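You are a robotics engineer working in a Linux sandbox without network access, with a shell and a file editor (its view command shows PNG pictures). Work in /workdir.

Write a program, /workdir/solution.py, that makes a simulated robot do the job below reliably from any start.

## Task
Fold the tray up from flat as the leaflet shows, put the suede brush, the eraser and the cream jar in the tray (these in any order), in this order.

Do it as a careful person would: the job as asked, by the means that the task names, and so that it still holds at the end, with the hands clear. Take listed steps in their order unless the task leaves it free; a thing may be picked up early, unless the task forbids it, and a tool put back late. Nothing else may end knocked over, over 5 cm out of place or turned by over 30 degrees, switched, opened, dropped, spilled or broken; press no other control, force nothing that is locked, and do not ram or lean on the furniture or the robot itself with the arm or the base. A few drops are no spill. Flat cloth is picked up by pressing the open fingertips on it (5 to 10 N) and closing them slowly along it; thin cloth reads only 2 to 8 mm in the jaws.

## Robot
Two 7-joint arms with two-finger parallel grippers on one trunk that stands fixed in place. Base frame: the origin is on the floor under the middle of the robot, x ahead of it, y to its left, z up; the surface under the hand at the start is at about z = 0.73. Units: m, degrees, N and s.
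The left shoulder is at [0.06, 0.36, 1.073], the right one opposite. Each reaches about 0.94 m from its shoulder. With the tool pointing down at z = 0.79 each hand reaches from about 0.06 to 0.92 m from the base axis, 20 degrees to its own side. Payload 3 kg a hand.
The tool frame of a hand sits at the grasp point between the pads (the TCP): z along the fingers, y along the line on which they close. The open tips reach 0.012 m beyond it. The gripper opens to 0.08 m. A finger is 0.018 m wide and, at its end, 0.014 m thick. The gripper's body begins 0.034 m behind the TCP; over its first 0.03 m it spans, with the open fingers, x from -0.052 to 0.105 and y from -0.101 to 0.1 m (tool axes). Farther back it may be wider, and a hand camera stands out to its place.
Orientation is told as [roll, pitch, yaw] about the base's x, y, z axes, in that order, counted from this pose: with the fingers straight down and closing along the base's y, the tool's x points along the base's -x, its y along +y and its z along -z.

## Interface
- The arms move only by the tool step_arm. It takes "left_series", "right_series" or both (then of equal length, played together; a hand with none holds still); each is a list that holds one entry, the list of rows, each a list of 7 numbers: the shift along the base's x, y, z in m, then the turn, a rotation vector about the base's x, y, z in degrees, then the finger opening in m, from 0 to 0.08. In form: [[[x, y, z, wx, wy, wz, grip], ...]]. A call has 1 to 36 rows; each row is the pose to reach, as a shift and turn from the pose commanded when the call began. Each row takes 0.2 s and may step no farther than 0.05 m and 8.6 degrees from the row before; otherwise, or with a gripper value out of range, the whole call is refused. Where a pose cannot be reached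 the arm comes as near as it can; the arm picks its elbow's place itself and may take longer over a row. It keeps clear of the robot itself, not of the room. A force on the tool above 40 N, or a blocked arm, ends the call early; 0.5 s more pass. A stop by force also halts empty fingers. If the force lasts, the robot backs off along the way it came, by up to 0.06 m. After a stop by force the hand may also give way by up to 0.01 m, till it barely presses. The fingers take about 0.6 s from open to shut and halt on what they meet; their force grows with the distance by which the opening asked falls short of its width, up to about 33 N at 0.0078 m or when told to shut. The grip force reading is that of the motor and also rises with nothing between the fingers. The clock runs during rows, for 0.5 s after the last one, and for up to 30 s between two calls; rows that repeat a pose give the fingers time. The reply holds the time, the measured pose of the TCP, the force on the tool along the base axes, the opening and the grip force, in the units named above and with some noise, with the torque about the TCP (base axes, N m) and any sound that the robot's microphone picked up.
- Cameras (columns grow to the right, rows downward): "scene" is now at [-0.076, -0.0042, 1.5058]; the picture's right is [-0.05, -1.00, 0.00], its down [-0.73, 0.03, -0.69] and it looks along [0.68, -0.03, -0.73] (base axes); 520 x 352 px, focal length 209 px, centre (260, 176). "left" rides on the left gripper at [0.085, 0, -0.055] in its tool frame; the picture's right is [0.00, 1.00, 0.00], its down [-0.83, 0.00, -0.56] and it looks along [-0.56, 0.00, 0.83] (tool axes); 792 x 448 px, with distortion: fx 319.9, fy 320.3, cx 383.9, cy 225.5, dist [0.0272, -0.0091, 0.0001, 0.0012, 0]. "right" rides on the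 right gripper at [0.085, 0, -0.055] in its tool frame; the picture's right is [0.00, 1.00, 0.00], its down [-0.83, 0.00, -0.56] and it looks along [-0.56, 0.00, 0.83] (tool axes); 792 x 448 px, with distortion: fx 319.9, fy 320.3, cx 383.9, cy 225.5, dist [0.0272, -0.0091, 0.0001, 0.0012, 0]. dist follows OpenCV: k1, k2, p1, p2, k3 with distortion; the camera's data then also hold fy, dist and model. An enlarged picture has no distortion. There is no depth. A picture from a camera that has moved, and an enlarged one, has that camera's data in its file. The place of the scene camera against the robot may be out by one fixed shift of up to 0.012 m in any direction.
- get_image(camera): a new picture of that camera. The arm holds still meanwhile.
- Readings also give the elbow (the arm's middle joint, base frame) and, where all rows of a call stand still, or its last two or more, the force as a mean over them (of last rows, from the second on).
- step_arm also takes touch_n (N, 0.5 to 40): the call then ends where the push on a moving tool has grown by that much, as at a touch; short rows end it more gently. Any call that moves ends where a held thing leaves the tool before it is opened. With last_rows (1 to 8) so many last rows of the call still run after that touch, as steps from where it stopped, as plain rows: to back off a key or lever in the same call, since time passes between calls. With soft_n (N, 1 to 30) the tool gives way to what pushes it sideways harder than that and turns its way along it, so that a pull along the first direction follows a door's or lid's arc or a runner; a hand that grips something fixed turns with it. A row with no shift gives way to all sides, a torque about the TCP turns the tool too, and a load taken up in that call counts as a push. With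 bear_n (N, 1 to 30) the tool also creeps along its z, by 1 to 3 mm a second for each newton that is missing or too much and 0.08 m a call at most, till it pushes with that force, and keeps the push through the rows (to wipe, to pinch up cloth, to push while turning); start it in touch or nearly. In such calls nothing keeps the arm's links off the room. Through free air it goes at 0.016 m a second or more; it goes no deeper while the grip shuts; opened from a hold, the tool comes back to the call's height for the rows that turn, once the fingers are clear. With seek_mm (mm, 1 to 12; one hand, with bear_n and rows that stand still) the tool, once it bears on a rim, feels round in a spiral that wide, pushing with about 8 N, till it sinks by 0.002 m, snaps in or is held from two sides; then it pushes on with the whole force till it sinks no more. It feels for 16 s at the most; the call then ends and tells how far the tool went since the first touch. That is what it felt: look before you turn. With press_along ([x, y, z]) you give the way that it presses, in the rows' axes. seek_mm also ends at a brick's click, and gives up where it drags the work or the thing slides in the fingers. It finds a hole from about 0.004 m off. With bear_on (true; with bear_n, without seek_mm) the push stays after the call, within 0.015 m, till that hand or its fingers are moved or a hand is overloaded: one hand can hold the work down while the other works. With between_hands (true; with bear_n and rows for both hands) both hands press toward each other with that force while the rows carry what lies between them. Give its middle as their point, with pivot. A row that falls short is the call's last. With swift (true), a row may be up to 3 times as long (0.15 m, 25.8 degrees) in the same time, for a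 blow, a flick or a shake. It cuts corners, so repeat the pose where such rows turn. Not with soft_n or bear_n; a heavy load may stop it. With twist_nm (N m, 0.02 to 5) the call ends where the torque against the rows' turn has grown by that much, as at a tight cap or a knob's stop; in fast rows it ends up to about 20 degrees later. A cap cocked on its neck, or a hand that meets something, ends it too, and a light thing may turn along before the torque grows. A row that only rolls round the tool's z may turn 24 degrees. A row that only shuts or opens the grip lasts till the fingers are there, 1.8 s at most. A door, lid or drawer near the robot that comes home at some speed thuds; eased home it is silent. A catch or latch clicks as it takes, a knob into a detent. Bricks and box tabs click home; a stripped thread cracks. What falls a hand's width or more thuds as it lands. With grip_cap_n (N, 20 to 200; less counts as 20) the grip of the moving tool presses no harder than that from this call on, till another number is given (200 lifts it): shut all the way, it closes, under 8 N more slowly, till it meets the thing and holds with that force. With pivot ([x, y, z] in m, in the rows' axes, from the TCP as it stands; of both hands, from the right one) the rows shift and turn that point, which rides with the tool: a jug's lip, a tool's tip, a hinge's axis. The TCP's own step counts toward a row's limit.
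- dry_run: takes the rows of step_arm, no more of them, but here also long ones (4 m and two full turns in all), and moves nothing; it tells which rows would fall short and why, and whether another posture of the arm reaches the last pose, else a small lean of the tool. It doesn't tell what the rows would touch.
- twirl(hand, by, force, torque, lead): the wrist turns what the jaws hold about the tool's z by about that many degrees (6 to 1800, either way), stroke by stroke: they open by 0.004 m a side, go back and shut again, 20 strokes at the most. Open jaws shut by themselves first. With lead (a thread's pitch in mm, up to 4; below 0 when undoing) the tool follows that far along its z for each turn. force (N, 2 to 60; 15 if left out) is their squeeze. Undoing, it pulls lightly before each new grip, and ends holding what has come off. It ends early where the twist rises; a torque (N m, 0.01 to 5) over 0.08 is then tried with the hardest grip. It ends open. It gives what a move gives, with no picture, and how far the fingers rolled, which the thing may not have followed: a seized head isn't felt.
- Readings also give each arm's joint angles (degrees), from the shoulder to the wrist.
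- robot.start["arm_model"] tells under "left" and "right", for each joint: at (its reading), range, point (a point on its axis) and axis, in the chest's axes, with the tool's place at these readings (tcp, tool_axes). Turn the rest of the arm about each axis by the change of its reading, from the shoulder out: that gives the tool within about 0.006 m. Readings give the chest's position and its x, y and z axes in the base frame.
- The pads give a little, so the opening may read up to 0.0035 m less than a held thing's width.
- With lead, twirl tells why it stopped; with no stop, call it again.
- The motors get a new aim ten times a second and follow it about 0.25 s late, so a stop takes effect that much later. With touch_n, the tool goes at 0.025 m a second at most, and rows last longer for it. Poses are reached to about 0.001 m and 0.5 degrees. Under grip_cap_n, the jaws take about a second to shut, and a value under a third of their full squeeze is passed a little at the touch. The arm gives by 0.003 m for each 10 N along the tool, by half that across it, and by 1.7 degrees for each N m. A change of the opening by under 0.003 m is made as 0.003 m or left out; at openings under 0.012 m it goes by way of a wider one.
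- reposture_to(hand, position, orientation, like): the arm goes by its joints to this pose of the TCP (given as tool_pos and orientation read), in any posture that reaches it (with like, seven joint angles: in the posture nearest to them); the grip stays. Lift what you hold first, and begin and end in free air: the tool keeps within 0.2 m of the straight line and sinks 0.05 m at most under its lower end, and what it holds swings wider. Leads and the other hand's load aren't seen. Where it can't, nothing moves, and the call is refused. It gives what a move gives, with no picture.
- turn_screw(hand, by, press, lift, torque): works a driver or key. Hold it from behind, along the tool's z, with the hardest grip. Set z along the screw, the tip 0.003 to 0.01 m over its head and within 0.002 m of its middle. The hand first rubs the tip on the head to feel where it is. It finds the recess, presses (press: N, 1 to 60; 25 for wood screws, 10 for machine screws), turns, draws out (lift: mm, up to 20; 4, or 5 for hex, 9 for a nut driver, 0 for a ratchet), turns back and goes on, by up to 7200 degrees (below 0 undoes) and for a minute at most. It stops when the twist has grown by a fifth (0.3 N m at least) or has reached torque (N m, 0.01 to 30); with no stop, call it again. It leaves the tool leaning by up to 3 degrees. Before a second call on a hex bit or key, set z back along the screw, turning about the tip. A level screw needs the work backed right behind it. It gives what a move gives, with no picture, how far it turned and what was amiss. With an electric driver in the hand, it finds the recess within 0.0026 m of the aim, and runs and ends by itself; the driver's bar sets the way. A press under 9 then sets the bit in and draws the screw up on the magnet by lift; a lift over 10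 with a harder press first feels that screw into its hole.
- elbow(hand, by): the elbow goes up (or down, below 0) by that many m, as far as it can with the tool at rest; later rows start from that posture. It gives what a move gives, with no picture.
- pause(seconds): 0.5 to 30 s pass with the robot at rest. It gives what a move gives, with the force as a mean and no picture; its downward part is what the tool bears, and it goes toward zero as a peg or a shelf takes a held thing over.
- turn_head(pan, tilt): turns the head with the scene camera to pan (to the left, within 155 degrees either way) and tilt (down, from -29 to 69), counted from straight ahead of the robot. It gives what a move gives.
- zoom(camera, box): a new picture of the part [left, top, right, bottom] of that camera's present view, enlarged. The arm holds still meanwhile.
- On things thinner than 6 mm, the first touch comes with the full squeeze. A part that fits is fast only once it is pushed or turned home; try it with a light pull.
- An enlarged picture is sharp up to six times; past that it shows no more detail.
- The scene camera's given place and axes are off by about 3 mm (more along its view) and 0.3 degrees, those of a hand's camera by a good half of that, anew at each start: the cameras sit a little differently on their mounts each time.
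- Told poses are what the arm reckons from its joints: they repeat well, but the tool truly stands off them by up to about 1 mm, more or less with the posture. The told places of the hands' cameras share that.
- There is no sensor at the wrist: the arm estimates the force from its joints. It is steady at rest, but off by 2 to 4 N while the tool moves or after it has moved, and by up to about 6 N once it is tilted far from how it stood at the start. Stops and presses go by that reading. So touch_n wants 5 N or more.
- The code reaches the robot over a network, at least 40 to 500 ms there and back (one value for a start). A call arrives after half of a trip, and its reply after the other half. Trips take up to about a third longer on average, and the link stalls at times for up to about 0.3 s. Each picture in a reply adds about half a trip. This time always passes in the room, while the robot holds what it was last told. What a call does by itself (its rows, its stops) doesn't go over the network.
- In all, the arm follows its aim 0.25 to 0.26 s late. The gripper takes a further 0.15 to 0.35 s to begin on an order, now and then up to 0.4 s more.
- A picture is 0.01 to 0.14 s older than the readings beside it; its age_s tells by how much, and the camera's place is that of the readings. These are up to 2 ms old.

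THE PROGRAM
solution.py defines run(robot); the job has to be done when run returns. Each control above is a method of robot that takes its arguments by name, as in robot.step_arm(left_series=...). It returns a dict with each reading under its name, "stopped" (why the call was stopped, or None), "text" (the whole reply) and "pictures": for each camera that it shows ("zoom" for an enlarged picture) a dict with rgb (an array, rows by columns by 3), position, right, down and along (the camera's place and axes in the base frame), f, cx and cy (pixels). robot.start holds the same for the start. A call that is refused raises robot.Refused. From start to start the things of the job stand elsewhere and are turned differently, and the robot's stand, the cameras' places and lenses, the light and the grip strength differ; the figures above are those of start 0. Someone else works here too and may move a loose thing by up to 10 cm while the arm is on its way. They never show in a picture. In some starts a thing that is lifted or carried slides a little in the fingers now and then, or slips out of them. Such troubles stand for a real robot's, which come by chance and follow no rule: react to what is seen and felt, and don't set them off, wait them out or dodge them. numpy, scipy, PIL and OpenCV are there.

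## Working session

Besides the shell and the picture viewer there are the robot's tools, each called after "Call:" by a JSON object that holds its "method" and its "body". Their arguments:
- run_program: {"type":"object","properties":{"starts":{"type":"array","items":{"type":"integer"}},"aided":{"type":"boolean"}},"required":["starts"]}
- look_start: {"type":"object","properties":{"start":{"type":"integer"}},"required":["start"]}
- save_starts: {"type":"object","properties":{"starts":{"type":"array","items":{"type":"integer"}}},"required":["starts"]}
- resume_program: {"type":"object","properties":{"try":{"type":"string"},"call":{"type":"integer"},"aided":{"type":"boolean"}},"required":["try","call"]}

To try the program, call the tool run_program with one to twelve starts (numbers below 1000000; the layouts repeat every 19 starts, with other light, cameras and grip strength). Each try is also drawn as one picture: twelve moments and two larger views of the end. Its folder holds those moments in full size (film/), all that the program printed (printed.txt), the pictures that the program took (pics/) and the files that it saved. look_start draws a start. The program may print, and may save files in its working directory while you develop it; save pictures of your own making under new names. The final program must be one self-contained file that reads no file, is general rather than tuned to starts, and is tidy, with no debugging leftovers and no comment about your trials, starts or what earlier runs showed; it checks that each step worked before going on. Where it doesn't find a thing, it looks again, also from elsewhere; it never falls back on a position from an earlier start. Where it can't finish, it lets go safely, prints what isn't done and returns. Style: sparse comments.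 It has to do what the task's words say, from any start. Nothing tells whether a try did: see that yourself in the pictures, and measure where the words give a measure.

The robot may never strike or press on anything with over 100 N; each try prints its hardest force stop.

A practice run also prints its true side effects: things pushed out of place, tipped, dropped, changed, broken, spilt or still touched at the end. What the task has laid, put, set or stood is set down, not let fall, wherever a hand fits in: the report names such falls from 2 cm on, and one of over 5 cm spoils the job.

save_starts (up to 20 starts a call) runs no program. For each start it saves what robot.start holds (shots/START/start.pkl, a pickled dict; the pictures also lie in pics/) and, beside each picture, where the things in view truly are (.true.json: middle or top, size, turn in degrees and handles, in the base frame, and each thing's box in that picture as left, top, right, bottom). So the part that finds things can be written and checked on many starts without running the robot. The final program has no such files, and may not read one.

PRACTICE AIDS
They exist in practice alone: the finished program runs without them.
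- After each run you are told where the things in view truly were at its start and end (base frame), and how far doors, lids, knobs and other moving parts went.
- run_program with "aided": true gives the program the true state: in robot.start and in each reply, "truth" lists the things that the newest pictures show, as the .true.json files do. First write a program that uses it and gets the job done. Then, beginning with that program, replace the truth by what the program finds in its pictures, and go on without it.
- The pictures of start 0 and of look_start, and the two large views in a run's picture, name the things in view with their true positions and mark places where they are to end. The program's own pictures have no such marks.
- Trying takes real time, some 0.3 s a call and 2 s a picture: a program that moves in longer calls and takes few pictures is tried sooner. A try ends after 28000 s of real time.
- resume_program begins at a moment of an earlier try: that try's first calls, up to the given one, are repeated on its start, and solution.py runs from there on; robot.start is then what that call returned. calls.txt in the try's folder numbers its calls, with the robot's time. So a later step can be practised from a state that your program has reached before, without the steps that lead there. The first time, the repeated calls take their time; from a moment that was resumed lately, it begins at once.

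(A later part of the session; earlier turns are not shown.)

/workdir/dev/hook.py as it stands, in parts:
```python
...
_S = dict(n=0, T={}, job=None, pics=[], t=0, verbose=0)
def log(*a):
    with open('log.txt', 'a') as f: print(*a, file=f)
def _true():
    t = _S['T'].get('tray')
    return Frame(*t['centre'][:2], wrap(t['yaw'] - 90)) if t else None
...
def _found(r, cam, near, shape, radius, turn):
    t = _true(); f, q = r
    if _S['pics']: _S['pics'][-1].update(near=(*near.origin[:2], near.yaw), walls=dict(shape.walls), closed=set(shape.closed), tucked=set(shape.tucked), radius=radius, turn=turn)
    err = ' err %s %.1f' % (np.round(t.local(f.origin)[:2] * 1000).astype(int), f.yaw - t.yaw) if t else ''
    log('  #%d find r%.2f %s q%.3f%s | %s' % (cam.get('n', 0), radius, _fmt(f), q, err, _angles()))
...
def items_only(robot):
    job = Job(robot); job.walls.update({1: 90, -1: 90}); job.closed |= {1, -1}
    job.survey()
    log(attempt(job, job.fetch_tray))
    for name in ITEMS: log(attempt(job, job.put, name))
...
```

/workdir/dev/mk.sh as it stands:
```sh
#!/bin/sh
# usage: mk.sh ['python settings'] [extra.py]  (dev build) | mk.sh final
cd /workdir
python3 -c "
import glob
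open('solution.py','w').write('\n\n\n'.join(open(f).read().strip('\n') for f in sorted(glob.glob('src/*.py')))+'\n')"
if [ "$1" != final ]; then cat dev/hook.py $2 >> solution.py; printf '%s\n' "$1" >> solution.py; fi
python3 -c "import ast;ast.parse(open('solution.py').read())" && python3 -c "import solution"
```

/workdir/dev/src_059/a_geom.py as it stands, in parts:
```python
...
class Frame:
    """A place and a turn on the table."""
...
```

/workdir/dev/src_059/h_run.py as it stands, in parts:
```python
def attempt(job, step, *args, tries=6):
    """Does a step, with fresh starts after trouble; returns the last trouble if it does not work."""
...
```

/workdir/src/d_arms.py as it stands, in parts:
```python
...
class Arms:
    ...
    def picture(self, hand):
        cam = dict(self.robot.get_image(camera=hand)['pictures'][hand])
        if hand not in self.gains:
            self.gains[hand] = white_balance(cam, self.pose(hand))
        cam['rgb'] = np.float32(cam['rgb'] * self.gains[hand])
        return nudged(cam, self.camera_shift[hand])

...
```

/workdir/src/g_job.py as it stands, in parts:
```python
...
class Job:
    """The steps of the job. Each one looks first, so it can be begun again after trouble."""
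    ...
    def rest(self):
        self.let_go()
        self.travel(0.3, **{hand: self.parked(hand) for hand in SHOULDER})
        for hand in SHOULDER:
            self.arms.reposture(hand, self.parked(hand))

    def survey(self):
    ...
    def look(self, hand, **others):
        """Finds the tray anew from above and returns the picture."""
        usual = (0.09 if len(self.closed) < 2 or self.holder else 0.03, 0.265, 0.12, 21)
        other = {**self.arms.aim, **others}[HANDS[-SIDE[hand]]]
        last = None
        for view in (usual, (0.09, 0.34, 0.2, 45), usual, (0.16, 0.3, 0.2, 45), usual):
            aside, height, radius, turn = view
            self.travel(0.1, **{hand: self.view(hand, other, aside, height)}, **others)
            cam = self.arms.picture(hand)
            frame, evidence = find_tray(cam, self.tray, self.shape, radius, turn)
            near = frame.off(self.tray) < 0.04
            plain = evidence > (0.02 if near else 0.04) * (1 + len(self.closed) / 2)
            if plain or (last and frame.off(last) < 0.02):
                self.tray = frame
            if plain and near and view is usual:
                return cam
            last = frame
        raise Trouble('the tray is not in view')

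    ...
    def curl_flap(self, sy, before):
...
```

```bash
cd /workdir; sed -i 's|(1 + len(self.closed) / 2)|(1 + len(self.tucked) / 2)|' src/g_job.py
sed -i 's/job.closed |= {1, -1}$/job.closed |= {1, -1}; job.tucked |= {1, -1}/' dev/hook.py
python3 - <<'E'
s=open('/workdir/dev/hook.py').read()
s=s.replace("""    t = _true(); f, q = r
""","""    t = _true(); f, q = r
    if radius == 0.03: return
""")
open('/workdir/dev/hook.py','w').write(s)
E
grep -n "#15[0-9]\|#16[0-9]\|#17[0-9]\|calib" runs/057_start2031/log.txt | head -50; sed -n 150,175p runs/057_start2031/calls.txt | cut -c1-150; ls runs/057_start2031
```

```text
24:  calib right [0.9 0.1 0. ]
27:  calib left [-0.7  0.6  0. ]
158:    #150 dwelt bw=89 fw=90 lbe=86 lfe=89 rbe=150 rfe=-38
159:    #151 r[  71 -135   34] F[-1  0  2] w70 | bw=89 fw=90 lbe=86 lfe=89 rbe=89 rfe=-38 (0.637 0.162 -9.0)
160:    #152 r[-140 -150   34] F[-2  0  2] w20 | bw=89 fw=90 lbe=86 lfe=89 rbe=89 rfe=-38 (0.636 0.162 -9.0)
161:    #153 r[ -69 -121   33] F[ 0 -2  1] w70 | bw=89 fw=90 lbe=86 lfe=89 rbe=89 rfe=89 (0.637 0.162 -9.0)
162:    #154 r[-56 -98  33] F[-1 -2  2] w32 | bw=89 fw=90 lbe=86 lfe=89 rbe=89 rfe=129 (0.636 0.162 -10.0)
163:    #155 r[-63 -88  34] F[ 0 -1  2] w22 | bw=89 fw=90 lbe=86 lfe=89 rbe=89 rfe=151 (0.637 0.162 -9.0)
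164:    #156 dwelt bw=89 fw=90 lbe=86 lfe=89 rbe=89 rfe=151
165:    #157 r[ -72 -134   33] F[-1 -1  1] w70 | bw=89 fw=90 lbe=86 lfe=89 rbe=89 rfe=90 (0.637 0.162 -9.0)
166:    #158 r[  4 -92 179] F[-1 -2 -1] w79 | bw=89 fw=90 lbe=86 lfe=89 rbe=89 rfe=90 (0.636 0.162 -10.0)
167:  #159 find r0.12 (0.637 0.161 -9.9) q0.047 err [ 1 -1] 0.1 | bw=89 fw=90 lbe=86 lfe=89 rbe=89 rfe=90
170:#159 t=409 == end_wall (-1,)
172:    #160 l[-72  59  35] F[1 0 5] w3 | bw=89 fw=90 lbe=86 lfe=89 rbe=89 rfe=90 (0.636 0.162 -10.0)
173:    #161 r[  3 -91 178] F[-2 -1 -1] w79 | bw=89 fw=90 lbe=86 lfe=89 rbe=89 rfe=90 (0.636 0.162 -10.0)
174:  #162 find r0.12 (0.636 0.160 -9.8) q0.065 err [ 1 -2] 0.2 | bw=89 fw=90 lbe=86 lfe=89 rbe=89 rfe=90
175:    #163 r[   2 -212   22] F[-1  0  0] w70 | bw=89 fw=90 lbe=86 lfe=89 rbe=89 rfe=90 (0.636 0.162 -10.0)
176:    #164 l[-72  60  41] F[ 1 -1 -1] w3 | bw=89 fw=90 lbe=86 lfe=89 rbe=89 rfe=90 (0.636 0.165 -10.0)
177:    #165 r[   2 -194   23] F[ 0 -4  3] w71 | bw=89 fw=90 lbe=86 lfe=89 rbe=89 rfe=90 (0.637 0.165 -10.0)
178:    #166 l[-72  62  40] F[ 1  8 15] w3 | bw=89 fw=90 lbe=86 lfe=89 rbe=89 rfe=90 (0.637 0.162 -10.0)
179:    #167 l[-70  62  40] F[ 0  8 10] w3 | bw=89 fw=90 lbe=86 lfe=89 rbe=89 rfe=90 (0.636 0.162 -9.0)
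180:    #169 r[  1 -45  59] F[-1 -1  1] w20 | bw=89 fw=90 lbe=86 lfe=89 rbe=89 rfe=90 (0.636 0.159 -10.0)
181:    #170 dwelt bw=89 fw=90 lbe=86 lfe=89 rbe=89 rfe=90
182:    #171 r[   1 -116  114] F[-2  0  0] w70 | bw=89 fw=90 lbe=86 lfe=89 rbe=89 rfe=90 (0.636 0.159 -10.0)
183:    #172 r[  3 -90 179] F[0 0 1] w80 | bw=89 fw=90 lbe=86 lfe=89 rbe=89 rfe=90 (0.636 0.159 -10.0)
184:  #173 find r0.12 (0.638 0.157 -9.9) q0.061 err [ 2 -1] 0.1 | bw=89 fw=90 lbe=86 lfe=89 rbe=89 rfe=90
185:    #174 r[   3 -210   86] F[0 0 3] w65 | bw=89 fw=90 lbe=86 lfe=89 rbe=89 rfe=90 (0.636 0.159 -10.0)
186:    #176 r[   3 -102   31] F[-2 -1  2] w35 | bw=89 fw=90 lbe=86 lfe=89 rbe=89 rfe=90 (0.636 0.159 -10.0)
187:    #177 r[   3 -105   25] F[-2 -1  1] w29 | bw=89 fw=90 lbe=86 lfe=89 rbe=89 rfe=90 (0.636 0.159 -10.0)
188:    #178 r[   3 -107   25] F[-2  0  2] w25 | bw=89 fw=90 lbe=86 lfe=89 rbe=89 rfe=90 (0.636 0.159 -10.0)
189:    #179 r[   3 -108   26] F[-1 -2  1] w21 | bw=89 fw=90 lbe=86 lfe=89 rbe=89 rfe=90 (0.636 0.159 -10.0)
150 380.4 s pause
151 382.6 s step_arm
152 385.8 s step_arm
153 389.9 s step_arm
154 391.6 s step_arm
155 393.2 s step_arm
156 402.1 s pause
157 404.2 s step_arm
158 409.3 s step_arm
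159 409.8 s get_image
160 412.6 s step_arm
161 414.2 s step_arm
162 414.6 s get_image
163 418.1 s step_arm
164 420.5 s step_arm
165 422.0 s step_arm
166 424.3 s step_arm
167 426.3 s step_arm
168 434.4 s step_arm
169 436.8 s step_arm
170 441.8 s pause
171 444.4 s step_arm
172 447.0 s step_arm
173 447.4 s get_image
174 450.4 s step_arm
175 458.5 s step_arm
calls.txt
film
film.png
height.npy
joints.pkl
log.txt
pics
pics.pkl
printed.txt
solution.py
```

```bash
cd /workdir; cat > dev/x1.py <<'E'
def x1(robot):
    job = Job(robot); job.walls.update({1: 90, -1: 90}); job.tucked |= {1, -1}
    _S['verbose'] = True
    job.tray = Frame(0.636, 0.160, -9.8); job.holder = 'left'
    job.arms.aim['left'] = job.arms.aim['left']._replace(grip=0.0)
    try:
        job.curl_flap(-1, job.arms.picture('right'))
        log('no trouble')
    except Trouble as t:
        log('TROUBLE', t)
        job.rest(); job.survey()
    log(attempt(job, job.end_wall, -1))
E
sh dev/mk.sh "MAIN=x1; VERBOSE=('end_wall',)" dev/x1.py
```

```text
(no output)
```

Call:
{"method": "resume_program", "body": {"try": "057_start2031", "call": 162, "aided": true}}

```text
start 2031: the program ran to its end; ended at 566 s after 61 calls; force stops 0; side effects: care tray front is still touched; picture: runs/060_start2031/film.png
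truly, at the start (base frame, m): tray middle [0.691, 0.164, 0.731], turned -90.0 degrees; suede brush middle [0.709, -0.263, 0.755], turned -113.0 degrees; tray inside top [0.695, 0.164, 0.733], turned -90.0 degrees; eraser middle [0.781, -0.299, 0.75], turned -124.0 degrees; cream jar middle [0.859, -0.337, 0.76], turned -117.0 degrees; tray left front ear middle [0.592, 0.306, 0.731], turned to 0.0 degrees (shut 90.0, open 0.0); tray left outer wall middle [0.692, 0.306, 0.731], turned to 0.0 degrees (shut 90.0, open 0.0); tray left wall top middle [0.692, 0.339, 0.731], turned to 0.0 degrees (shut 90.0, open 0.0); tray front wall middle [0.591, 0.164, 0.731], turned to 0.0 degrees (shut 90.0, open 0.0); tray left inner wall middle [0.692, 0.37, 0.731], turned to 0.0 degrees (shut 90.0, open 0.0); tray left back ear middle [0.791, 0.306, 0.731], turned to 0.0 degrees (shut 90.0, open 0.0); tray back wall middle [0.792, 0.164, 0.731], turned to 0.0 degrees (shut 90.0, open 0.0); tray right front ear middle [0.592, 0.022, 0.731], turned to 0.0 degrees (shut 90.0, open 0.0); tray right outer wall middle [0.691, 0.021, 0.731], turned to 0.0 degrees (shut 90.0, open 0.0); small black work board middle [0.776, -0.296, 0.735], turned -117.0 degrees; tray right wall top middle [0.691, -0.011, 0.731], turned to 0.0 degrees (shut 90.0, open 0.0)
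truly, at the end (base frame, m): tray middle [0.64, 0.159, 0.732], turned -99.0 degrees; suede brush middle [0.709, -0.263, 0.755], turned -113.0 degrees; tray inside top [0.644, 0.158, 0.733], turned -99.0 degrees; eraser middle [0.781, -0.299, 0.75], turned -124.0 degrees; cream jar middle [0.859, -0.337, 0.76], turned -117.0 degrees; tray left front ear middle [0.619, 0.274, 0.759], turned to 88.9 degrees (shut 90.0, open 0.0); tray front wall middle [0.57, 0.17, 0.761], turned to 90.0 degrees (shut 90.0, open 0.0); tray right wall top middle [0.623, 0.05, 0.79], turned to 88.9 degrees (shut 90.0, open 0.0); tray right inner wall middle [0.623, 0.054, 0.761], turned to 90.4 degrees (shut 90.0, open 0.0); tray right outer wall middle [0.622, 0.047, 0.761], turned to 89.5 degrees (shut 90.0, open 0.0); tray right back ear middle [0.662, 0.044, 0.76], turned to 89.6 degrees (shut 90.0, open 0.0); tray left outer wall middle [0.663, 0.3, 0.732], turned to 0.8 degrees (shut 90.0, open 0.0); tray right front ear middle [0.584, 0.057, 0.759], turned to 89.6 degrees (shut 90.0, open 0.0); tray left back ear middle [0.698, 0.263, 0.76], turned to 86.0 degrees (shut 90.0, open 0.0); tray left wall top middle [0.669, 0.331, 0.732], turned to 0.5 degrees (shut 90.0, open 0.0); tray back wall middle [0.712, 0.147, 0.761], turned to 88.7 degrees (shut 90.0, open 0.0)
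truly, parts that move: tray left front ear turns from 90 (shut) to 0 (open) degrees: 0 at the start, 0 to 89 on the way, 88.9 at the end; tray left outer wall turns from 90 (shut) to 0 (open) degrees: 0 at the start, 0 to 6.2 on the way, 0.8 at the end; tray left wall top turns from 90 (shut) to 0 (open) degrees: 0 at the start, 0 to 0.5 on the way, 0.5 at the end; tray front wall turns from 90 (shut) to 0 (open) degrees: 0 at the start, 0 to 90.8 on the way, 90 at the end; tray left inner wall turns from 90 (shut) to 0 (open) degrees: 0 at the start, 0 to 0.2 on the way, 0.2 at the end; tray left back ear turns from 90 (shut) to 0 (open) degrees: 0 at the start, 0 to 86.1 on the way, 86 at the end; tray back wall turns from 90 (shut) to 0 (open) degrees: 0 at the start, 0 to 88.7 on the way, 88.7 at the end; tray right front ear turns from 90 (shut) to 0 (open) degrees: 0 at the start, 0 to 90.1 on the way, 89.6 at the end
```

```bash
cd /workdir; cat runs/060_start2031/log.txt | cut -c1-170
```

```text
    #2 r[   1 -211   23] F[-1  0  2] w70 | bw=89 fw=90 lbe=86 lfe=89 rbe=89 rfe=90 (0.636 0.162 -10.0)
    #3 l[-72  60  41] F[ 1 -2 -1] w3 | bw=89 fw=90 lbe=86 lfe=89 rbe=89 rfe=90 (0.636 0.164 -10.0)
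    #4 r[  -3 -194   23] F[0 0 2] w70 | bw=89 fw=90 lbe=86 lfe=89 rbe=89 rfe=90 (0.637 0.165 -9.0)
    #5 l[-72  61  40] F[ 1  8 13] w3 | bw=89 fw=90 lbe=86 lfe=89 rbe=89 rfe=90 (0.637 0.162 -10.0)
    #6 l[-71  62  39] F[0 7 9] w3 | bw=89 fw=90 lbe=86 lfe=89 rbe=89 rfe=90 (0.637 0.162 -9.0)
    #8 r[  0 -45  60] F[-1 -1  0] w20 | bw=89 fw=90 lbe=86 lfe=89 rbe=89 rfe=90 (0.636 0.159 -10.0)
    #9 dwelt bw=89 fw=90 lbe=86 lfe=89 rbe=89 rfe=90
    #10 r[   1 -117  114] F[-2 -1  1] w70 | bw=89 fw=90 lbe=86 lfe=89 rbe=89 rfe=90 (0.636 0.159 -10.0)
    #11 r[  2 -90 179] F[0 0 0] w80 | bw=89 fw=90 lbe=86 lfe=89 rbe=89 rfe=90 (0.636 0.159 -10.0)
  #12 find r0.12 (0.639 0.157 -9.6) q0.229 err [ 3 -1] 0.4 | bw=89 fw=90 lbe=86 lfe=89 rbe=89 rfe=90
TROUBLE an end flap has not come up
    #13 l[-73  61  36] F[1 0 0] w35 | bw=89 fw=90 lbe=86 lfe=89 rbe=89 rfe=90 (0.636 0.159 -10.0)
    #14 l[-73  61 136] F[1 1 0] w35 | bw=89 fw=90 lbe=86 lfe=89 rbe=89 rfe=90 (0.636 0.159 -10.0)
    #15 l[-218  285  250] F[0 0 0] w80 r[-108 -345  250] F[-2  0  1] w80 | bw=89 fw=90 lbe=86 lfe=89 rbe=89 rfe=90 (0.636 0.159 -10.0)
#15 t=456 == survey ()
  #17 find r0.30 (0.639 0.158 -10.0) q0.151 err [3 0] -0.0 | bw=89 fw=90 lbe=86 lfe=89 rbe=89 rfe=90
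  #18 find r0.30 (0.615 0.029 -9.4) q0.059 err [   2 -132] 0.6 | bw=89 fw=90 lbe=86 lfe=89 rbe=89 rfe=90
  #20 find r0.30 (0.640 0.158 -9.9) q0.142 err [4 0] 0.1 | bw=89 fw=90 lbe=86 lfe=89 rbe=89 rfe=90
  #21 find r0.30 (0.618 0.030 -9.4) q0.060 err [   5 -130] 0.6 | bw=89 fw=90 lbe=86 lfe=89 rbe=89 rfe=90
#21 t=463 == end_wall (-1,)
    #22 l[-219  285  250] F[ 2 -1  1] w80 r[-109 -345  251] F[-1 -1  1] w80 | bw=89 fw=90 lbe=86 lfe=89 rbe=89 rfe=90 (0.636 0.159 -10.0)
  #23 reposture_to left [-39. -16.  23. 147.   8.  48. -22.]
    #24 l[-68  60 129] F[0 1 0] w49 r[  1 -89 182] F[-1 -1  1] w80 | bw=89 fw=90 lbe=86 lfe=89 rbe=89 rfe=90 (0.636 0.159 -10.0)
  #25 find r0.12 (0.639 0.157 -9.7) q0.249 err [ 3 -1] 0.3 | bw=89 fw=90 lbe=86 lfe=89 rbe=89 rfe=90
    #26 l[-69  59  36] F[2 0 2] w49 | bw=89 fw=90 lbe=86 lfe=89 rbe=89 rfe=90 (0.636 0.159 -10.0)
    #27 l[-72  58  36] F[2 0 2] w3 | bw=89 fw=90 lbe=86 lfe=89 rbe=89 rfe=90 (0.639 0.159 -10.0)
  spot (0.635 0.160 -10.0) edge (0.530 0.000 -0.0)
    #28 l[-72  58  36] F[0 0 8] w3 | bw=89 fw=91 lbe=86 lfe=89 rbe=89 rfe=90 (0.639 0.159 -10.0)
    #29 r[  1 -93 180] F[-2 -1  0] w80 | bw=89 fw=91 lbe=86 lfe=89 rbe=89 rfe=90 (0.639 0.159 -10.0)
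  #30 find r0.12 (0.641 0.157 -9.6) q0.259 err [ 3 -2] 0.4 | bw=89 fw=91 lbe=86 lfe=89 rbe=89 rfe=90
    #31 r[  -1 -212   23] F[-1  0  0] w69 | bw=89 fw=91 lbe=86 lfe=89 rbe=89 rfe=90 (0.639 0.159 -9.0)
    #32 l[-72  62  42] F[ 2 -1 -2] w3 | bw=89 fw=90 lbe=86 lfe=89 low=6 rbe=89 rfe=90 (0.639 0.160 -10.0)
    #33 r[   3 -191   23] F[-1 -1  0] w69 | bw=89 fw=90 lbe=86 lfe=89 low=6 rbe=89 rfe=90 (0.639 0.160 -10.0)
    #34 l[-72  60  36] F[1 0 2] w3 | bw=89 fw=90 lbe=86 lfe=89 rbe=89 rfe=90 riw=3 row=8 rwt=4 (0.640 0.159 -9.0)
    #35 l[-72  60  36] F[0 0 7] w3 | bw=89 fw=91 lbe=86 lfe=89 rbe=89 rfe=90 riw=3 row=8 rwt=4 (0.640 0.159 -9.0)
    #37 r[ -1 -49  61] F[-2 -1  3] w20 | bw=89 fw=90 lbe=86 lfe=89 rbe=90 rfe=90 riw=10 row=90 rwt=89 (0.641 0.160 -9.0)
    #38 dwelt bw=89 fw=90 lbe=86 lfe=89 rbe=90 rfe=90 riw=10 row=90 rwt=90
    #39 r[  -2 -120  115] F[-1 -1  1] w70 | bw=89 fw=90 lbe=86 lfe=89 rbe=89 rfe=90 row=51 rwt=51 (0.641 0.160 -9.0)
    #40 r[  0 -94 180] F[ 0 -2  1] w80 | bw=89 fw=90 lbe=86 lfe=89 rbe=89 rfe=90 row=51 rwt=51 (0.641 0.160 -9.0)
  #41 find r0.12 (0.643 0.158 -9.2) q0.221 err [ 2 -2] -0.2 | bw=89 fw=90 lbe=86 lfe=89 rbe=89 rfe=90 row=51 rwt=51
    #42 r[   2 -211   87] F[-1  0  2] w65 | bw=89 fw=90 lbe=86 lfe=89 rbe=89 rfe=90 row=51 rwt=51 (0.640 0.160 -9.0)
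    #44 r[   2 -103   33] F[-2 -2  5] w35 | bw=89 fw=90 lbe=86 lfe=89 rbe=90 rfe=90 riw=48 row=89 rwt=98 (0.640 0.160 -9.0)
  #45 STOP stopped in row 2 (right hand): the held thing left the tool
    #46 r[   2 -105   28] F[-5 -2  6] w27 | bw=89 fw=90 lbe=86 lfe=89 rbe=90 rfe=90 riw=59 row=90 rwt=99 (0.641 0.160 -9.0)
    #47 r[   2 -105   27] F[-2  2  5] w27 | bw=89 fw=90 lbe=86 lfe=89 rbe=90 rfe=90 riw=59 row=90 rwt=99 (0.641 0.160 -9.0)
    #48 r[   2 -108   28] F[-2  1  4] w23 | bw=89 fw=90 lbe=86 lfe=89 rbe=90 rfe=90 riw=72 row=89 rwt=91 (0.641 0.160 -9.0)
    #49 r[   2 -107   28] F[-2  2  3] w20 | bw=89 fw=90 lbe=86 lfe=89 rbe=90 rfe=90 riw=82 row=90 rwt=84 (0.640 0.159 -9.0)
    #50 r[   3 -108   28] F[-3  1  2] w16 | bw=89 fw=90 lbe=86 lfe=89 rbe=90 rfe=90 riw=94 row=90 rwt=75 (0.640 0.159 -9.0)
    #51 r[   2 -110   28] F[-3  2  2] w12 | bw=89 fw=90 lbe=86 lfe=89 rbe=90 rfe=90 riw=105 row=90 rwt=70 (0.641 0.159 -9.0)
    #52 r[   2 -111   28] F[-5  0  3] w10 | bw=89 fw=90 lbe=86 lfe=89 rbe=90 rfe=90 riw=110 row=90 rwt=69 (0.641 0.159 -9.0)
    #53 r[   2 -111   27] F[-4 -2  7] w10 | bw=89 fw=90 lbe=86 lfe=89 rbe=90 rfe=90 riw=103 row=90 rwt=77 (0.641 0.159 -9.0)
  #54 heard: click, click
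    #54 r[   2 -111   27] F[-6 -1 11] w10 | bw=89 fw=90 lbe=86 lfe=89 rbe=90 rfe=90 riw=100 row=90 rwt=80 (0.641 0.159 -9.0)
    #55 r[   2 -111   27] F[-2  0  0] w29 | bw=89 fw=90 lbe=86 lfe=89 rbe=90 rfe=90 riw=99 row=90 rwt=80 (0.641 0.159 -9.0)
    #56 r[   2 -110   18] F[-1 -1  1] w29 | bw=89 fw=90 lbe=86 lfe=89 rbe=90 rfe=90 riw=99 row=90 rwt=80 (0.641 0.159 -9.0)
    #57 r[   3 -110   17] F[-2 -2  4] w29 | bw=89 fw=90 lbe=86 lfe=89 rbe=90 rfe=90 riw=99 row=90 rwt=81 (0.641 0.159 -9.0)
    #58 r[   3 -109   17] F[-2 -2  9] w29 | bw=89 fw=90 lbe=86 lfe=89 rbe=90 rfe=90 riw=99 row=90 rwt=81 (0.641 0.159 -9.0)
    #59 r[   3 -109   16] F[-4 -4 13] w29 | bw=89 fw=90 lbe=86 lfe=89 rbe=90 rfe=90 riw=92 row=90 rwt=88 (0.641 0.159 -9.0)
    #60 r[   3 -109   16] F[-7 -6 19] w29 | bw=89 fw=90 lbe=86 lfe=89 rbe=90 rfe=90 riw=90 row=90 rwt=89 (0.641 0.159 -9.0)
    #61 r[   2 -110  128] F[ 0 -1 -1] w29 | bw=89 fw=90 lbe=86 lfe=89 rbe=90 rfe=90 riw=90 row=90 rwt=89 (0.641 0.159 -9.0)
None
#61 t=566 cpu=6 END bw=89 fw=90 lbe=86 lfe=89 rbe=90 rfe=90 riw=90 row=90 rwt=89
```

```bash
cd /workdir; sh dev/mk.sh "STRICT=False; VERBOSE=('end_wall','long_wall','ears','put','prepare','fetch_tray')"; ls runs | grep -o 'start[0-9]*' | sort -u | tr '\n' ' '; cat dev/sum.sh
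```

```text
start0 start1 start10 start1007 start1008 start1009 start101 start1010 start1011 start1012 start1019 start102 start1021 start1022 start1023 start1024 start1025 start103 start104 start105 start106 start11 start12 start13 start14 start16 start17 start18 start19 start2 start2016 start2020 start2021 start2022 start2023 start2024 start2025 start2028 start2031 start2046 start21 start22 start24 start3 start30 start34 start35 start39 start4 start5 start56 start6 start7 start8 start9 # usage: sum.sh N  (summary of last N runs)
for d in $(ls -d runs/*/ | tail -${1:-1}); do echo "== $d"; grep -E "TROUBLE|STOP|reach|END|Error|error|spot|calib|heard" $d/log.txt | grep -v -E "as was asked|held thing left the tool$|calib|click, click" | sed "s,| [bfl][wb][=e].*,," | cut -c1-${2:-170}; cat $d/printed.txt | head -5; done
```

Call:
{"method": "run_program", "body": {"starts": [2500,2501,2502,2503,2504,2505,2506,2507,2508,2509,2510,2511], "aided": true}}

```text
start 2500: the program ran to its end; ended at 607 s after 290 calls; force stops 0; side effects: none; picture: runs/061_start2500/film.png
truly, at the start (base frame, m): tray middle [0.686, 0.22, 0.731], turned -89.0 degrees; suede brush middle [0.738, -0.285, 0.755], turned -26.0 degrees; tray inside top [0.69, 0.22, 0.733], turned -89.0 degrees; eraser middle [0.778, -0.215, 0.75], turned -37.0 degrees; cream jar middle [0.821, -0.139, 0.76], turned -30.0 degrees; tray front wall middle [0.586, 0.217, 0.731], turned to 0.0 degrees (shut 90.0, open 0.0); tray right front ear middle [0.591, 0.075, 0.731], turned to 0.0 degrees (shut 90.0, open 0.0); tray left front ear middle [0.584, 0.359, 0.731], turned to 0.0 degrees (shut 90.0, open 0.0); small black work board middle [0.775, -0.219, 0.735], turned -30.0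 degrees; tray right outer wall middle [0.69, 0.077, 0.731], turned to 0.0 degrees (shut 90.0, open 0.0); tray right wall top middle [0.691, 0.045, 0.731], turned to 0.0 degrees (shut 90.0, open 0.0); tray right inner wall middle [0.692, 0.013, 0.731], turned to 0.0 degrees (shut 90.0, open 0.0); tray left outer wall middle [0.683, 0.362, 0.731], turned to 0.0 degrees (shut 90.0, open 0.0); tray left wall top middle [0.682, 0.395, 0.731], turned to 0.0 degrees (shut 90.0, open 0.0); tray back wall middle [0.787, 0.222, 0.731], turned to 0.0 degrees (shut 90.0, open 0.0)
truly, at the end (base frame, m): tray middle [0.581, 0.06, 0.731], turned -100.0 degrees; suede brush middle [0.57, 0.093, 0.748], turned 80.0 degrees; tray inside top [0.585, 0.059, 0.733], turned -100.0 degrees; eraser middle [0.593, 0.002, 0.743], turned -9.0 degrees; cream jar middle [0.617, 0.094, 0.753], turned -53.0 degrees; tray right wall top middle [0.562, -0.049, 0.79], turned to 88.9 degrees (shut 90.0, open 0.0); tray back wall middle [0.652, 0.048, 0.761], turned to 89.4 degrees (shut 90.0, open 0.0); tray right inner wall middle [0.563, -0.045, 0.761], turned to 90.4 degrees (shut 90.0, open 0.0); tray right outer wall middle [0.562, -0.052, 0.761], turned to 89.5 degrees (shut 90.0, open 0.0); tray right back ear middle [0.601, -0.055, 0.76], turned to 89.6 degrees (shut 90.0, open 0.0); tray front wall middle [0.51, 0.072, 0.761], turned to 90.2 degrees (shut 90.0, open 0.0); tray right front ear middle [0.524, -0.042, 0.759], turned to 89.6 degrees (shut 90.0, open 0.0); tray left wall top middle [0.599, 0.169, 0.79], turned to 90.5 degrees (shut 90.0, open 0.0); tray left inner wall middle [0.599, 0.165, 0.761], turned to 88.8 degrees (shut 90.0, open 0.0); tray left back ear middle [0.638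, 0.162, 0.76], turned to 89.6 degrees (shut 90.0, open 0.0); tray left outer wall middle [0.6, 0.172, 0.761], turned to 89.5 degrees (shut 90.0, open 0.0)
truly, parts that move: tray front wall turns from 90 (shut) to 0 (open) degrees: 0 at the start, -0.8 to 157.6 on the way, 90.2 at the end; tray right front ear turns from 90 (shut) to 0 (open) degrees: 0 at the start, -68 to 150.3 on the way, 89.6 at the end; tray left front ear turns from 90 (shut) to 0 (open) degrees: 0 at the start, -68 to 153.2 on the way, 89.6 at the end; tray right outer wall turns from 90 (shut) to 0 (open) degrees: 0 at the start, 0 to 90.5 on the way, 89.5 at the end; tray right wall top turns from 90 (shut) to 0 (open) degrees: 0 at the start, 0 to 99.4 on the way, 88.9 at the end; tray right inner wall turns from 90 (shut) to 0 (open) degrees: 0 at the start, 0 to 109.3 on the way, 90.4 at the end; tray left outer wall turns from 90 (shut) to 0 (open) degrees: 0 at the start, 0 to 90.4 on the way, 89.5 at the end; tray left wall top turns from 90 (shut) to 0 (open) degrees: 0 at the start, 0 to 99.3 on the way, 90.5 at the end

start 2501: the program ran to its end; ended at 692 s after 280 calls; force stops 0; side effects: none; picture: runs/061_start2501/film.png
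truly, at the start (base frame, m): tray middle [0.606, 0.148, 0.731], turned 77.0 degrees; suede brush middle [0.728, -0.128, 0.755], turned -171.0 degrees; tray inside top [0.602, 0.149, 0.733], turned 77.0 degrees; eraser middle [0.734, -0.208, 0.75], turned 178.0 degrees; cream jar middle [0.741, -0.295, 0.76], turned -175.0 degrees; tray right outer wall middle [0.639, 0.287, 0.731], turned to 0.0 degrees (shut 90.0, open 0.0); tray right wall top middle [0.647, 0.318, 0.731], turned to 0.0 degrees (shut 90.0, open 0.0); tray left inner wall middle [0.558, -0.053, 0.731], turned to 0.0 degrees (shut 90.0, open 0.0); tray right front ear middle [0.735, 0.263, 0.731], turned to 0.0 degrees (shut 90.0, open 0.0); tray right inner wall middle [0.654, 0.349, 0.731], turned to 0.0 degrees (shut 90.0, open 0.0); tray leaflet middle [0.897, 0.253, 0.863], turned -97.0 degrees; tray front wall middle [0.704, 0.125, 0.731], turned to 0.0 degrees (shut 90.0, open 0.0); tray right back ear middle [0.542, 0.309, 0.731], turned to 0.0 degrees (shut 90.0, open 0.0); tray left wall top middle [0.565, -0.022, 0.731], turned to 0.0 degrees (shut 90.0, open 0.0); tray back wall middle [0.508, 0.172, 0.731], turned to 0.0 degrees (shut 90.0, open 0.0); tray left outer wall middle [0.573, 0.01, 0.731], turned to 0.0 degrees (shut 90.0, open 0.0)
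truly, at the end (base frame, m): tray middle [0.535, 0.118, 0.731], turned 90.0 degrees; suede brush middle [0.519, 0.147, 0.748], turned -90.0 degrees; tray inside top [0.531, 0.118, 0.733], turned 90.0 degrees; eraser middle [0.559, 0.065, 0.743], turned -180.0 degrees; cream jar middle [0.566, 0.159, 0.753], turned -179.0 degrees; tray left wall top middle [0.535, 0.008, 0.79], turned to 89.0 degrees (shut 90.0, open 0.0); tray front wall middle [0.607, 0.118, 0.761], turned to 89.4 degrees (shut 90.0, open 0.0); tray left inner wall middle [0.535, 0.012, 0.761], turned to 90.3 degrees (shut 90.0, open 0.0); tray left outer wall middle [0.535, 0.005, 0.761], turned to 89.5 degrees (shut 90.0, open 0.0); tray left front ear middle [0.575, 0.008, 0.76], turned to 89.6 degrees (shut 90.0, open 0.0); tray back wall middle [0.464, 0.119, 0.761], turned to 90.2 degrees (shut 90.0, open 0.0); tray left back ear middle [0.496, 0.008, 0.759], turned to 89.6 degrees (shut 90.0, open 0.0); tray right wall top middle [0.536, 0.229, 0.79], turned to 89.8 degrees (shut 90.0, open 0.0); tray right inner wall middle [0.536, 0.225, 0.761], turned to 89.5 degrees (shut 90.0, open 0.0); tray right front ear middle [0.575, 0.228, 0.76], turned to 89.6 degrees (shut 90.0, open 0.0); tray right outer wall middle [0.536, 0.232, 0.761], turned to 89.5 degrees (shut 90.0, open 0.0)
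truly, parts that move: tray right outer wall turns from 90 (shut) to 0 (open) degrees: 0 at the start, 0 to 90.4 on the way, 89.5 at the end; tray right wall top turns from 90 (shut) to 0 (open) degrees: 0 at the start, 0 to 99.7 on the way, 89.8 at the end; tray left inner wall turns from 90 (shut) to 0 (open) degrees: 0 at the start, 0 to 108.5 on the way, 90.3 at the end; tray right front ear turns from 90 (shut) to 0 (open) degrees: 0 at the start, -67.3 to 150.2 on the way, 89.6 at the end; tray right inner wall turns from 90 (shut) to 0 (open) degrees: 0 at the start, 0 to 109.8 on the way, 89.5 at the end; tray front wall turns from 90 (shut) to 0 (open) degrees: 0 at the start, 0 to 157.5 on the way, 89.4 at the end; tray right back ear turns from 90 (shut) to 0 (open) degrees: 0 at the start, -68.5 to 153.2 on the way, 89.6 at the end; tray left wall top turns from 90 (shut) to 0 (open) degrees: 0 at the start, 0 to 99.6 on the way, 89 at the end

start 2502: the program ran to its end; ended at 694 s after 296 calls; force stops 0; side effects: none; picture: runs/061_start2502/film.png
truly, at the start (base frame, m): tray middle [0.579, 0.316, 0.731], turned -98.0 degrees; suede brush middle [0.637, -0.214, 0.755], turned 51.0 degrees; tray inside top [0.583, 0.315, 0.733], turned -98.0 degrees; eraser middle [0.579, -0.159, 0.75], turned 40.0 degrees; cream jar middle [0.516, -0.099, 0.76], turned 47.0 degrees; tray right outer wall middle [0.56, 0.175, 0.731], turned to 0.0 degrees (shut 90.0, open 0.0); tray front wall middle [0.479, 0.329, 0.731], turned to 0.0 degrees (shut 90.0, open 0.0); tray right front ear middle [0.462, 0.188, 0.731], turned to 0.0 degrees (shut 90.0, open 0.0); tray right wall top middle [0.556, 0.143, 0.731], turned to 0.0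 degrees (shut 90.0, open 0.0); tray back wall middle [0.679, 0.303, 0.731], turned to 0.0 degrees (shut 90.0, open 0.0); tray right inner wall middle [0.552, 0.111, 0.731], turned to 0.0 degrees (shut 90.0, open 0.0); tray right back ear middle [0.659, 0.162, 0.731], turned to 0.0 degrees (shut 90.0, open 0.0); small black work board middle [0.582, -0.163, 0.735], turned 47.0 degrees; tray left outer wall middle [0.598, 0.457, 0.731], turned to 0.0 degrees (shut 90.0, open 0.0); tray left front ear middle [0.499, 0.47, 0.731], turned to 0.0 degrees (shut 90.0, open 0.0); tray leaflet middle [0.833, 0.263, 0.863], turned -92.0 degrees
truly, at the end (base frame, m): tray middle [0.484, 0.16, 0.731], turned -100.0 degrees; suede brush middle [0.474, 0.194, 0.748], turned 80.0 degrees; tray inside top [0.488, 0.16, 0.733], turned -100.0 degrees; eraser middle [0.496, 0.103, 0.743], turned -10.0 degrees; cream jar middle [0.521, 0.194, 0.753], turned 7.0 degrees; tray right wall top middle [0.465, 0.052, 0.79], turned to 89.0 degrees (shut 90.0, open 0.0); tray back wall middle [0.555, 0.148, 0.761], turned to 89.4 degrees (shut 90.0, open 0.0); tray right inner wall middle [0.466, 0.056, 0.761], turned to 90.3 degrees (shut 90.0, open 0.0); tray right outer wall middle [0.464, 0.049, 0.761], turned to 89.5 degrees (shut 90.0, open 0.0); tray right back ear middle [0.504, 0.045, 0.76], turned to 89.6 degrees (shut 90.0, open 0.0); tray front wall middle [0.414, 0.173, 0.761], turned to 90.0 degrees (shut 90.0, open 0.0); tray right front ear middle [0.426, 0.059, 0.759], turned to 89.6 degrees (shut 90.0, open 0.0); tray left wall top middle [0.503, 0.269, 0.79], turned to 90.4 degrees (shut 90.0, open 0.0); tray left inner wall middle [0.503, 0.265, 0.761], turned to 88.8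 degrees (shut 90.0, open 0.0); tray left back ear middle [0.542, 0.262, 0.76], turned to 89.6 degrees (shut 90.0, open 0.0); tray left outer wall middle [0.504, 0.272, 0.761], turned to 89.5 degrees (shut 90.0, open 0.0)
truly, parts that move: tray right outer wall turns from 90 (shut) to 0 (open) degrees: 0 at the start, -2.6 to 90.5 on the way, 89.5 at the end; tray front wall turns from 90 (shut) to 0 (open) degrees: 0 at the start, -0.7 to 157.7 on the way, 90 at the end; tray right front ear turns from 90 (shut) to 0 (open) degrees: 0 at the start, -68.1 to 150.2 on the way, 89.6 at the end; tray right wall top turns from 90 (shut) to 0 (open) degrees: 0 at the start, -0.1 to 99.4 on the way, 89 at the end; tray back wall turns from 90 (shut) to 0 (open) degrees: 0 at the start, 0 to 155.5 on the way, 89.4 at the end; tray right inner wall turns from 90 (shut) to 0 (open) degrees: 0 at the start, 0 to 110.2 on the way, 90.3 at the end; tray right back ear turns from 90 (shut) to 0 (open) degrees: 0 at the start, -61 to 149 on the way, 89.6 at the end; tray left outer wall turns from 90 (shut) to 0 (open) degrees: 0 at the start, -0.4 to 90.4 on the way, 89.5 at the end

start 2503: the program ran to its end; ended at 663 s after 326 calls; force stops 0; side effects: none; picture: runs/061_start2503/film.png
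truly, at the start (base frame, m): tray middle [0.653, 0.08, 0.731], turned -108.0 degrees; suede brush middle [0.643, -0.436, 0.755], turned -7.0 degrees; tray inside top [0.656, 0.078, 0.733], turned -108.0 degrees; eraser middle [0.658, -0.357, 0.75], turned -18.0 degrees; cream jar middle [0.675, -0.272, 0.76], turned -11.0 degrees; tray front wall middle [0.557, 0.111, 0.731], turned to 0.0 degrees (shut 90.0, open 0.0); tray left front ear middle [0.603, 0.246, 0.731], turned to 0.0 degrees (shut 90.0, open 0.0); tray right front ear middle [0.513, -0.024, 0.731], turned to 0.0 degrees (shut 90.0, open 0.0); small black work board middle [0.657, -0.362, 0.735], turned -11.0 degrees; tray left outer wall middle [0.698, 0.215, 0.731], turned to 0.0 degrees (shut 90.0, open 0.0); tray right outer wall middle [0.607, -0.056, 0.731], turned to 0.0 degrees (shut 90.0, open 0.0); tray left wall top middle [0.708, 0.245, 0.731], turned to 0.0 degrees (shut 90.0, open 0.0); tray right wall top middle [0.597, -0.086, 0.731], turned to 0.0 degrees (shut 90.0, open 0.0); tray left inner wall middle [0.718, 0.276, 0.731], turned to 0.0 degrees (shut 90.0, open 0.0); tray back wall middle [0.748, 0.048, 0.731], turned to 0.0 degrees (shut 90.0, open 0.0); tray right inner wall middle [0.587, -0.117, 0.731], turned to 0.0 degrees (shut 90.0, open 0.0)
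truly, at the end (base frame, m): tray middle [0.633, -0.003, 0.731], turned -110.0 degrees; suede brush middle [0.629, 0.032, 0.748], turned 70.0 degrees; tray inside top [0.637, -0.004, 0.733], turned -110.0 degrees; eraser middle [0.635, -0.061, 0.743], turned -20.0 degrees; cream jar middle [0.677, 0.024, 0.753], turned -46.0 degrees; tray right wall top middle [0.595, -0.106, 0.79], turned to 88.9 degrees (shut 90.0, open 0.0); tray back wall middle [0.701, -0.027, 0.761], turned to 89.5 degrees (shut 90.0, open 0.0); tray right inner wall middle [0.597, -0.103, 0.761], turned to 90.4 degrees (shut 90.0, open 0.0); tray right outer wall middle [0.594, -0.109, 0.761], turned to 89.5 degrees (shut 90.0, open 0.0); tray front wall middle [0.566, 0.022, 0.761], turned to 90.1 degrees (shut 90.0, open 0.0); tray right front ear middle [0.559, -0.093, 0.759], turned to 89.6 degrees (shut 90.0, open 0.0); tray left wall top middle [0.671, 0.101, 0.79], turned to 90.5 degrees (shut 90.0, open 0.0); tray left inner wall middle [0.67, 0.097, 0.761], turned to 88.8 degrees (shut 90.0, open 0.0); tray left outer wall middle [0.672, 0.104, 0.761], turned to 89.5 degrees (shut 90.0, open 0.0); tray left front ear middle [0.634, 0.114, 0.759], turned to 89.6 degrees (shut 90.0, open 0.0); tray leaflet middle [0.995, -0.006, 0.863], turned -95.0 degrees
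truly, parts that move: tray front wall turns from 90 (shut) to 0 (open) degrees: 0 at the start, -0.9 to 157.8 on the way, 90.1 at the end; tray left front ear turns from 90 (shut) to 0 (open) degrees: 0 at the start, -68.6 to 152.2 on the way, 89.6 at the end; tray right front ear turns from 90 (shut) to 0 (open) degrees: 0 at the start, -68.6 to 149 on the way, 89.6 at the end; tray left outer wall turns from 90 (shut) to 0 (open) degrees: 0 at the start, -0.9 to 90.4 on the way, 89.5 at the end; tray right outer wall turns from 90 (shut) to 0 (open) degrees: 0 at the start, -2.9 to 90.5 on the way, 89.5 at the end; tray left wall top turns from 90 (shut) to 0 (open) degrees: 0 at the start, 0 to 98.5 on the way, 90.5 at the end; tray right wall top turns from 90 (shut) to 0 (open) degrees: 0 at the start, 0 to 98.6 on the way, 88.9 at the end; tray left inner wall turns from 90 (shut) to 0 (open) degrees: 0 at the start, 0 to 108.9 on the way, 88.8 at the end

start 2504: the program ran to its end; ended at 587 s after 286 calls; force stops 0; side effects: none; picture: runs/061_start2504/film.png
truly, at the start (base frame, m): tray middle [0.606, 0.078, 0.731], turned -79.0 degrees; suede brush middle [0.721, -0.301, 0.755], turned 110.0 degrees; tray inside top [0.61, 0.079, 0.733], turned -79.0 degrees; eraser middle [0.644, -0.323, 0.75], turned 99.0 degrees; cream jar middle [0.561, -0.348, 0.76], turned 106.0 degrees; tray left outer wall middle [0.579, 0.218, 0.731], turned to 0.0 degrees (shut 90.0, open 0.0); tray left back ear middle [0.677, 0.236, 0.731], turned to 0.0 degrees (shut 90.0, open 0.0); tray left wall top middle [0.573, 0.25, 0.731], turned to 0.0 degrees (shut 90.0, open 0.0); tray back wall middle [0.705, 0.097, 0.731], turned to 0.0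 degrees (shut 90.0, open 0.0); tray left inner wall middle [0.567, 0.281, 0.731], turned to 0.0 degrees (shut 90.0, open 0.0); tray left front ear middle [0.482, 0.199, 0.731], turned to 0.0 degrees (shut 90.0, open 0.0); tray front wall middle [0.507, 0.059, 0.731], turned to 0.0 degrees (shut 90.0, open 0.0); tray right outer wall middle [0.632, -0.062, 0.731], turned to 0.0 degrees (shut 90.0, open 0.0); tray right back ear middle [0.73, -0.043, 0.731], turned to 0.0 degrees (shut 90.0, open 0.0); small black work board middle [0.649, -0.322, 0.735], turned 106.0 degrees; tray right front ear middle [0.535, -0.08, 0.731], turned to 0.0 degrees (shut 90.0, open 0.0)
truly, at the end (base frame, m): tray middle [0.584, 0.059, 0.731], turned -90.0 degrees; suede brush middle [0.567, 0.09, 0.748], turned -90.0 degrees; tray inside top [0.588, 0.059, 0.733], turned -90.0 degrees; eraser middle [0.609, 0.004, 0.743], turned -180.0 degrees; cream jar middle [0.616, 0.1, 0.753], turned 106.0 degrees; tray right wall top middle [0.584, -0.051, 0.79], turned to 89.1 degrees (shut 90.0, open 0.0); tray back wall middle [0.655, 0.059, 0.761], turned to 90.3 degrees (shut 90.0, open 0.0); tray right inner wall middle [0.584, -0.048, 0.761], turned to 90.2 degrees (shut 90.0, open 0.0); tray right outer wall middle [0.584, -0.055, 0.761], turned to 89.5 degrees (shut 90.0, open 0.0); tray right back ear middle [0.623, -0.051, 0.759], turned to 89.6 degrees (shut 90.0, open 0.0); tray front wall middle [0.513, 0.059, 0.761], turned to 90.5 degrees (shut 90.0, open 0.0); tray right front ear middle [0.545, -0.051, 0.759], turned to 89.6 degrees (shut 90.0, open 0.0); tray left wall top middle [0.584, 0.169, 0.79], turned to 89.0 degrees (shut 90.0, open 0.0); tray left inner wall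 middle [0.584, 0.165, 0.761], turned to 90.3 degrees (shut 90.0, open 0.0); tray left back ear middle [0.623, 0.169, 0.759], turned to 89.6 degrees (shut 90.0, open 0.0); tray left outer wall middle [0.584, 0.172, 0.761], turned to 89.5 degrees (shut 90.0, open 0.0)
truly, parts that move: tray left outer wall turns from 90 (shut) to 0 (open) degrees: 0 at the start, -0.5 to 90.4 on the way, 89.5 at the end; tray left back ear turns from 90 (shut) to 0 (open) degrees: 0 at the start, -68.7 to 150.6 on the way, 89.6 at the end; tray left wall top turns from 90 (shut) to 0 (open) degrees: 0 at the start, 0 to 99 on the way, 89 at the end; tray back wall turns from 90 (shut) to 0 (open) degrees: 0 at the start, 0 to 157.9 on the way, 90.3 at the end; tray left inner wall turns from 90 (shut) to 0 (open) degrees: 0 at the start, 0 to 112.4 on the way, 90.3 at the end; tray left front ear turns from 90 (shut) to 0 (open) degrees: 0 at the start, -68 to 151.2 on the way, 89.6 at the end; tray front wall turns from 90 (shut) to 0 (open) degrees: 0 at the start, -0.7 to 157.6 on the way, 90.5 at the end; tray right outer wall turns from 90 (shut) to 0 (open) degrees: 0 at the start, -1.2 to 90.4 on the way, 89.5 at the end

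start 2505: the program ran to its end; ended at 634 s after 296 calls; force stops 0; side effects: none; picture: runs/061_start2505/film.png
truly, at the start (base frame, m): tray middle [0.478, 0.228, 0.731], turned -68.0 degrees; suede brush middle [0.558, -0.16, 0.755], turned -110.0 degrees; tray inside top [0.482, 0.229, 0.733], turned -68.0 degrees; eraser middle [0.631, -0.193, 0.75], turned -121.0 degrees; cream jar middle [0.711, -0.228, 0.76], turned -114.0 degrees; small black work board middle [0.626, -0.191, 0.735], turned -114.0 degrees; tray back wall middle [0.572, 0.265, 0.731], turned to 0.0 degrees (shut 90.0, open 0.0); tray leaflet middle [0.807, 0.276, 0.863], turned -76.0 degrees; tray left back ear middle [0.518, 0.397, 0.731], turned to 0.0 degrees (shut 90.0, open 0.0); tray right inner wall middle [0.555, 0.036, 0.731], turned to 0.0 degrees (shut 90.0, open 0.0); tray right wall top middle [0.543, 0.065, 0.731], turned to 0.0 degrees (shut 90.0, open 0.0); tray left outer wall middle [0.426, 0.36, 0.731], turned to 0.0 degrees (shut 90.0, open 0.0); tray left wall top middle [0.414, 0.39, 0.731], turned to 0.0 degrees (shut 90.0, open 0.0); tray right front ear middle [0.439, 0.059, 0.731], turned to 0.0 degrees (shut 90.0, open 0.0); tray right back ear middle [0.623, 0.133, 0.731], turned to 0.0 degrees (shut 90.0, open 0.0); tray right outer wall middle [0.531, 0.095, 0.731], turned to 0.0 degrees (shut 90.0, open 0.0)
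truly, at the end (base frame, m): tray middle [0.474, 0.181, 0.731], turned -100.0 degrees; suede brush middle [0.463, 0.214, 0.748], turned -100.0 degrees; tray inside top [0.478, 0.18, 0.733], turned -100.0 degrees; eraser middle [0.489, 0.123, 0.743], turned 170.0 degrees; cream jar middle [0.512, 0.216, 0.753], turned -138.0 degrees; tray right wall top middle [0.456, 0.072, 0.79], turned to 88.6 degrees (shut 90.0, open 0.0); tray back wall middle [0.545, 0.169, 0.761], turned to 89.6 degrees (shut 90.0, open 0.0); tray right inner wall middle [0.457, 0.076, 0.761], turned to 90.7 degrees (shut 90.0, open 0.0); tray right outer wall middle [0.455, 0.069, 0.761], turned to 89.5 degrees (shut 90.0, open 0.0); tray front wall middle [0.404, 0.193, 0.761], turned to 90.1 degrees (shut 90.0, open 0.0); tray right front ear middle [0.417, 0.079, 0.759], turned to 89.6 degrees (shut 90.0, open 0.0); tray left wall top middle [0.493, 0.29, 0.79], turned to 89.9 degrees (shut 90.0, open 0.0); tray left inner wall middle [0.492, 0.286, 0.761], turned to 89.4 degrees (shut 90.0, open 0.0); tray left outer wall middle [0.494, 0.293, 0.761], turned to 89.5 degrees (shut 90.0, open 0.0); tray left front ear middle [0.454, 0.296, 0.759], turned to 89.6 degrees (shut 90.0, open 0.0); tray leaflet middle [0.807, 0.276, 0.863], turned -76.0 degrees
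truly, parts that move: tray back wall turns from 90 (shut) to 0 (open) degrees: 0 at the start, 0 to 157.3 on the way, 89.6 at the end; tray left back ear turns from 90 (shut) to 0 (open) degrees: 0 at the start, -66.9 to 150.8 on the way, 89.6 at the end; tray right inner wall turns from 90 (shut) to 0 (open) degrees: 0 at the start, -0.1 to 109.6 on the way, 90.7 at the end; tray right wall top turns from 90 (shut) to 0 (open) degrees: 0 at the start, -0.1 to 98.9 on the way, 88.6 at the end; tray left outer wall turns from 90 (shut) to 0 (open) degrees: 0 at the start, 0 to 90.4 on the way, 89.5 at the end; tray left wall top turns from 90 (shut) to 0 (open) degrees: 0 at the start, 0 to 99.7 on the way, 89.9 at the end; tray right front ear turns from 90 (shut) to 0 (open) degrees: 0 at the start, -68.8 to 151.4 on the way, 89.6 at the end; tray right back ear turns from 90 (shut) to 0 (open) degrees: 0 at the start, -66.9 to 148.1 on the way, 89.6 at the end

start 2506: the program ran to its end; ended at 681 s after 298 calls; force stops 0; side effects: none; picture: runs/061_start2506/film.png
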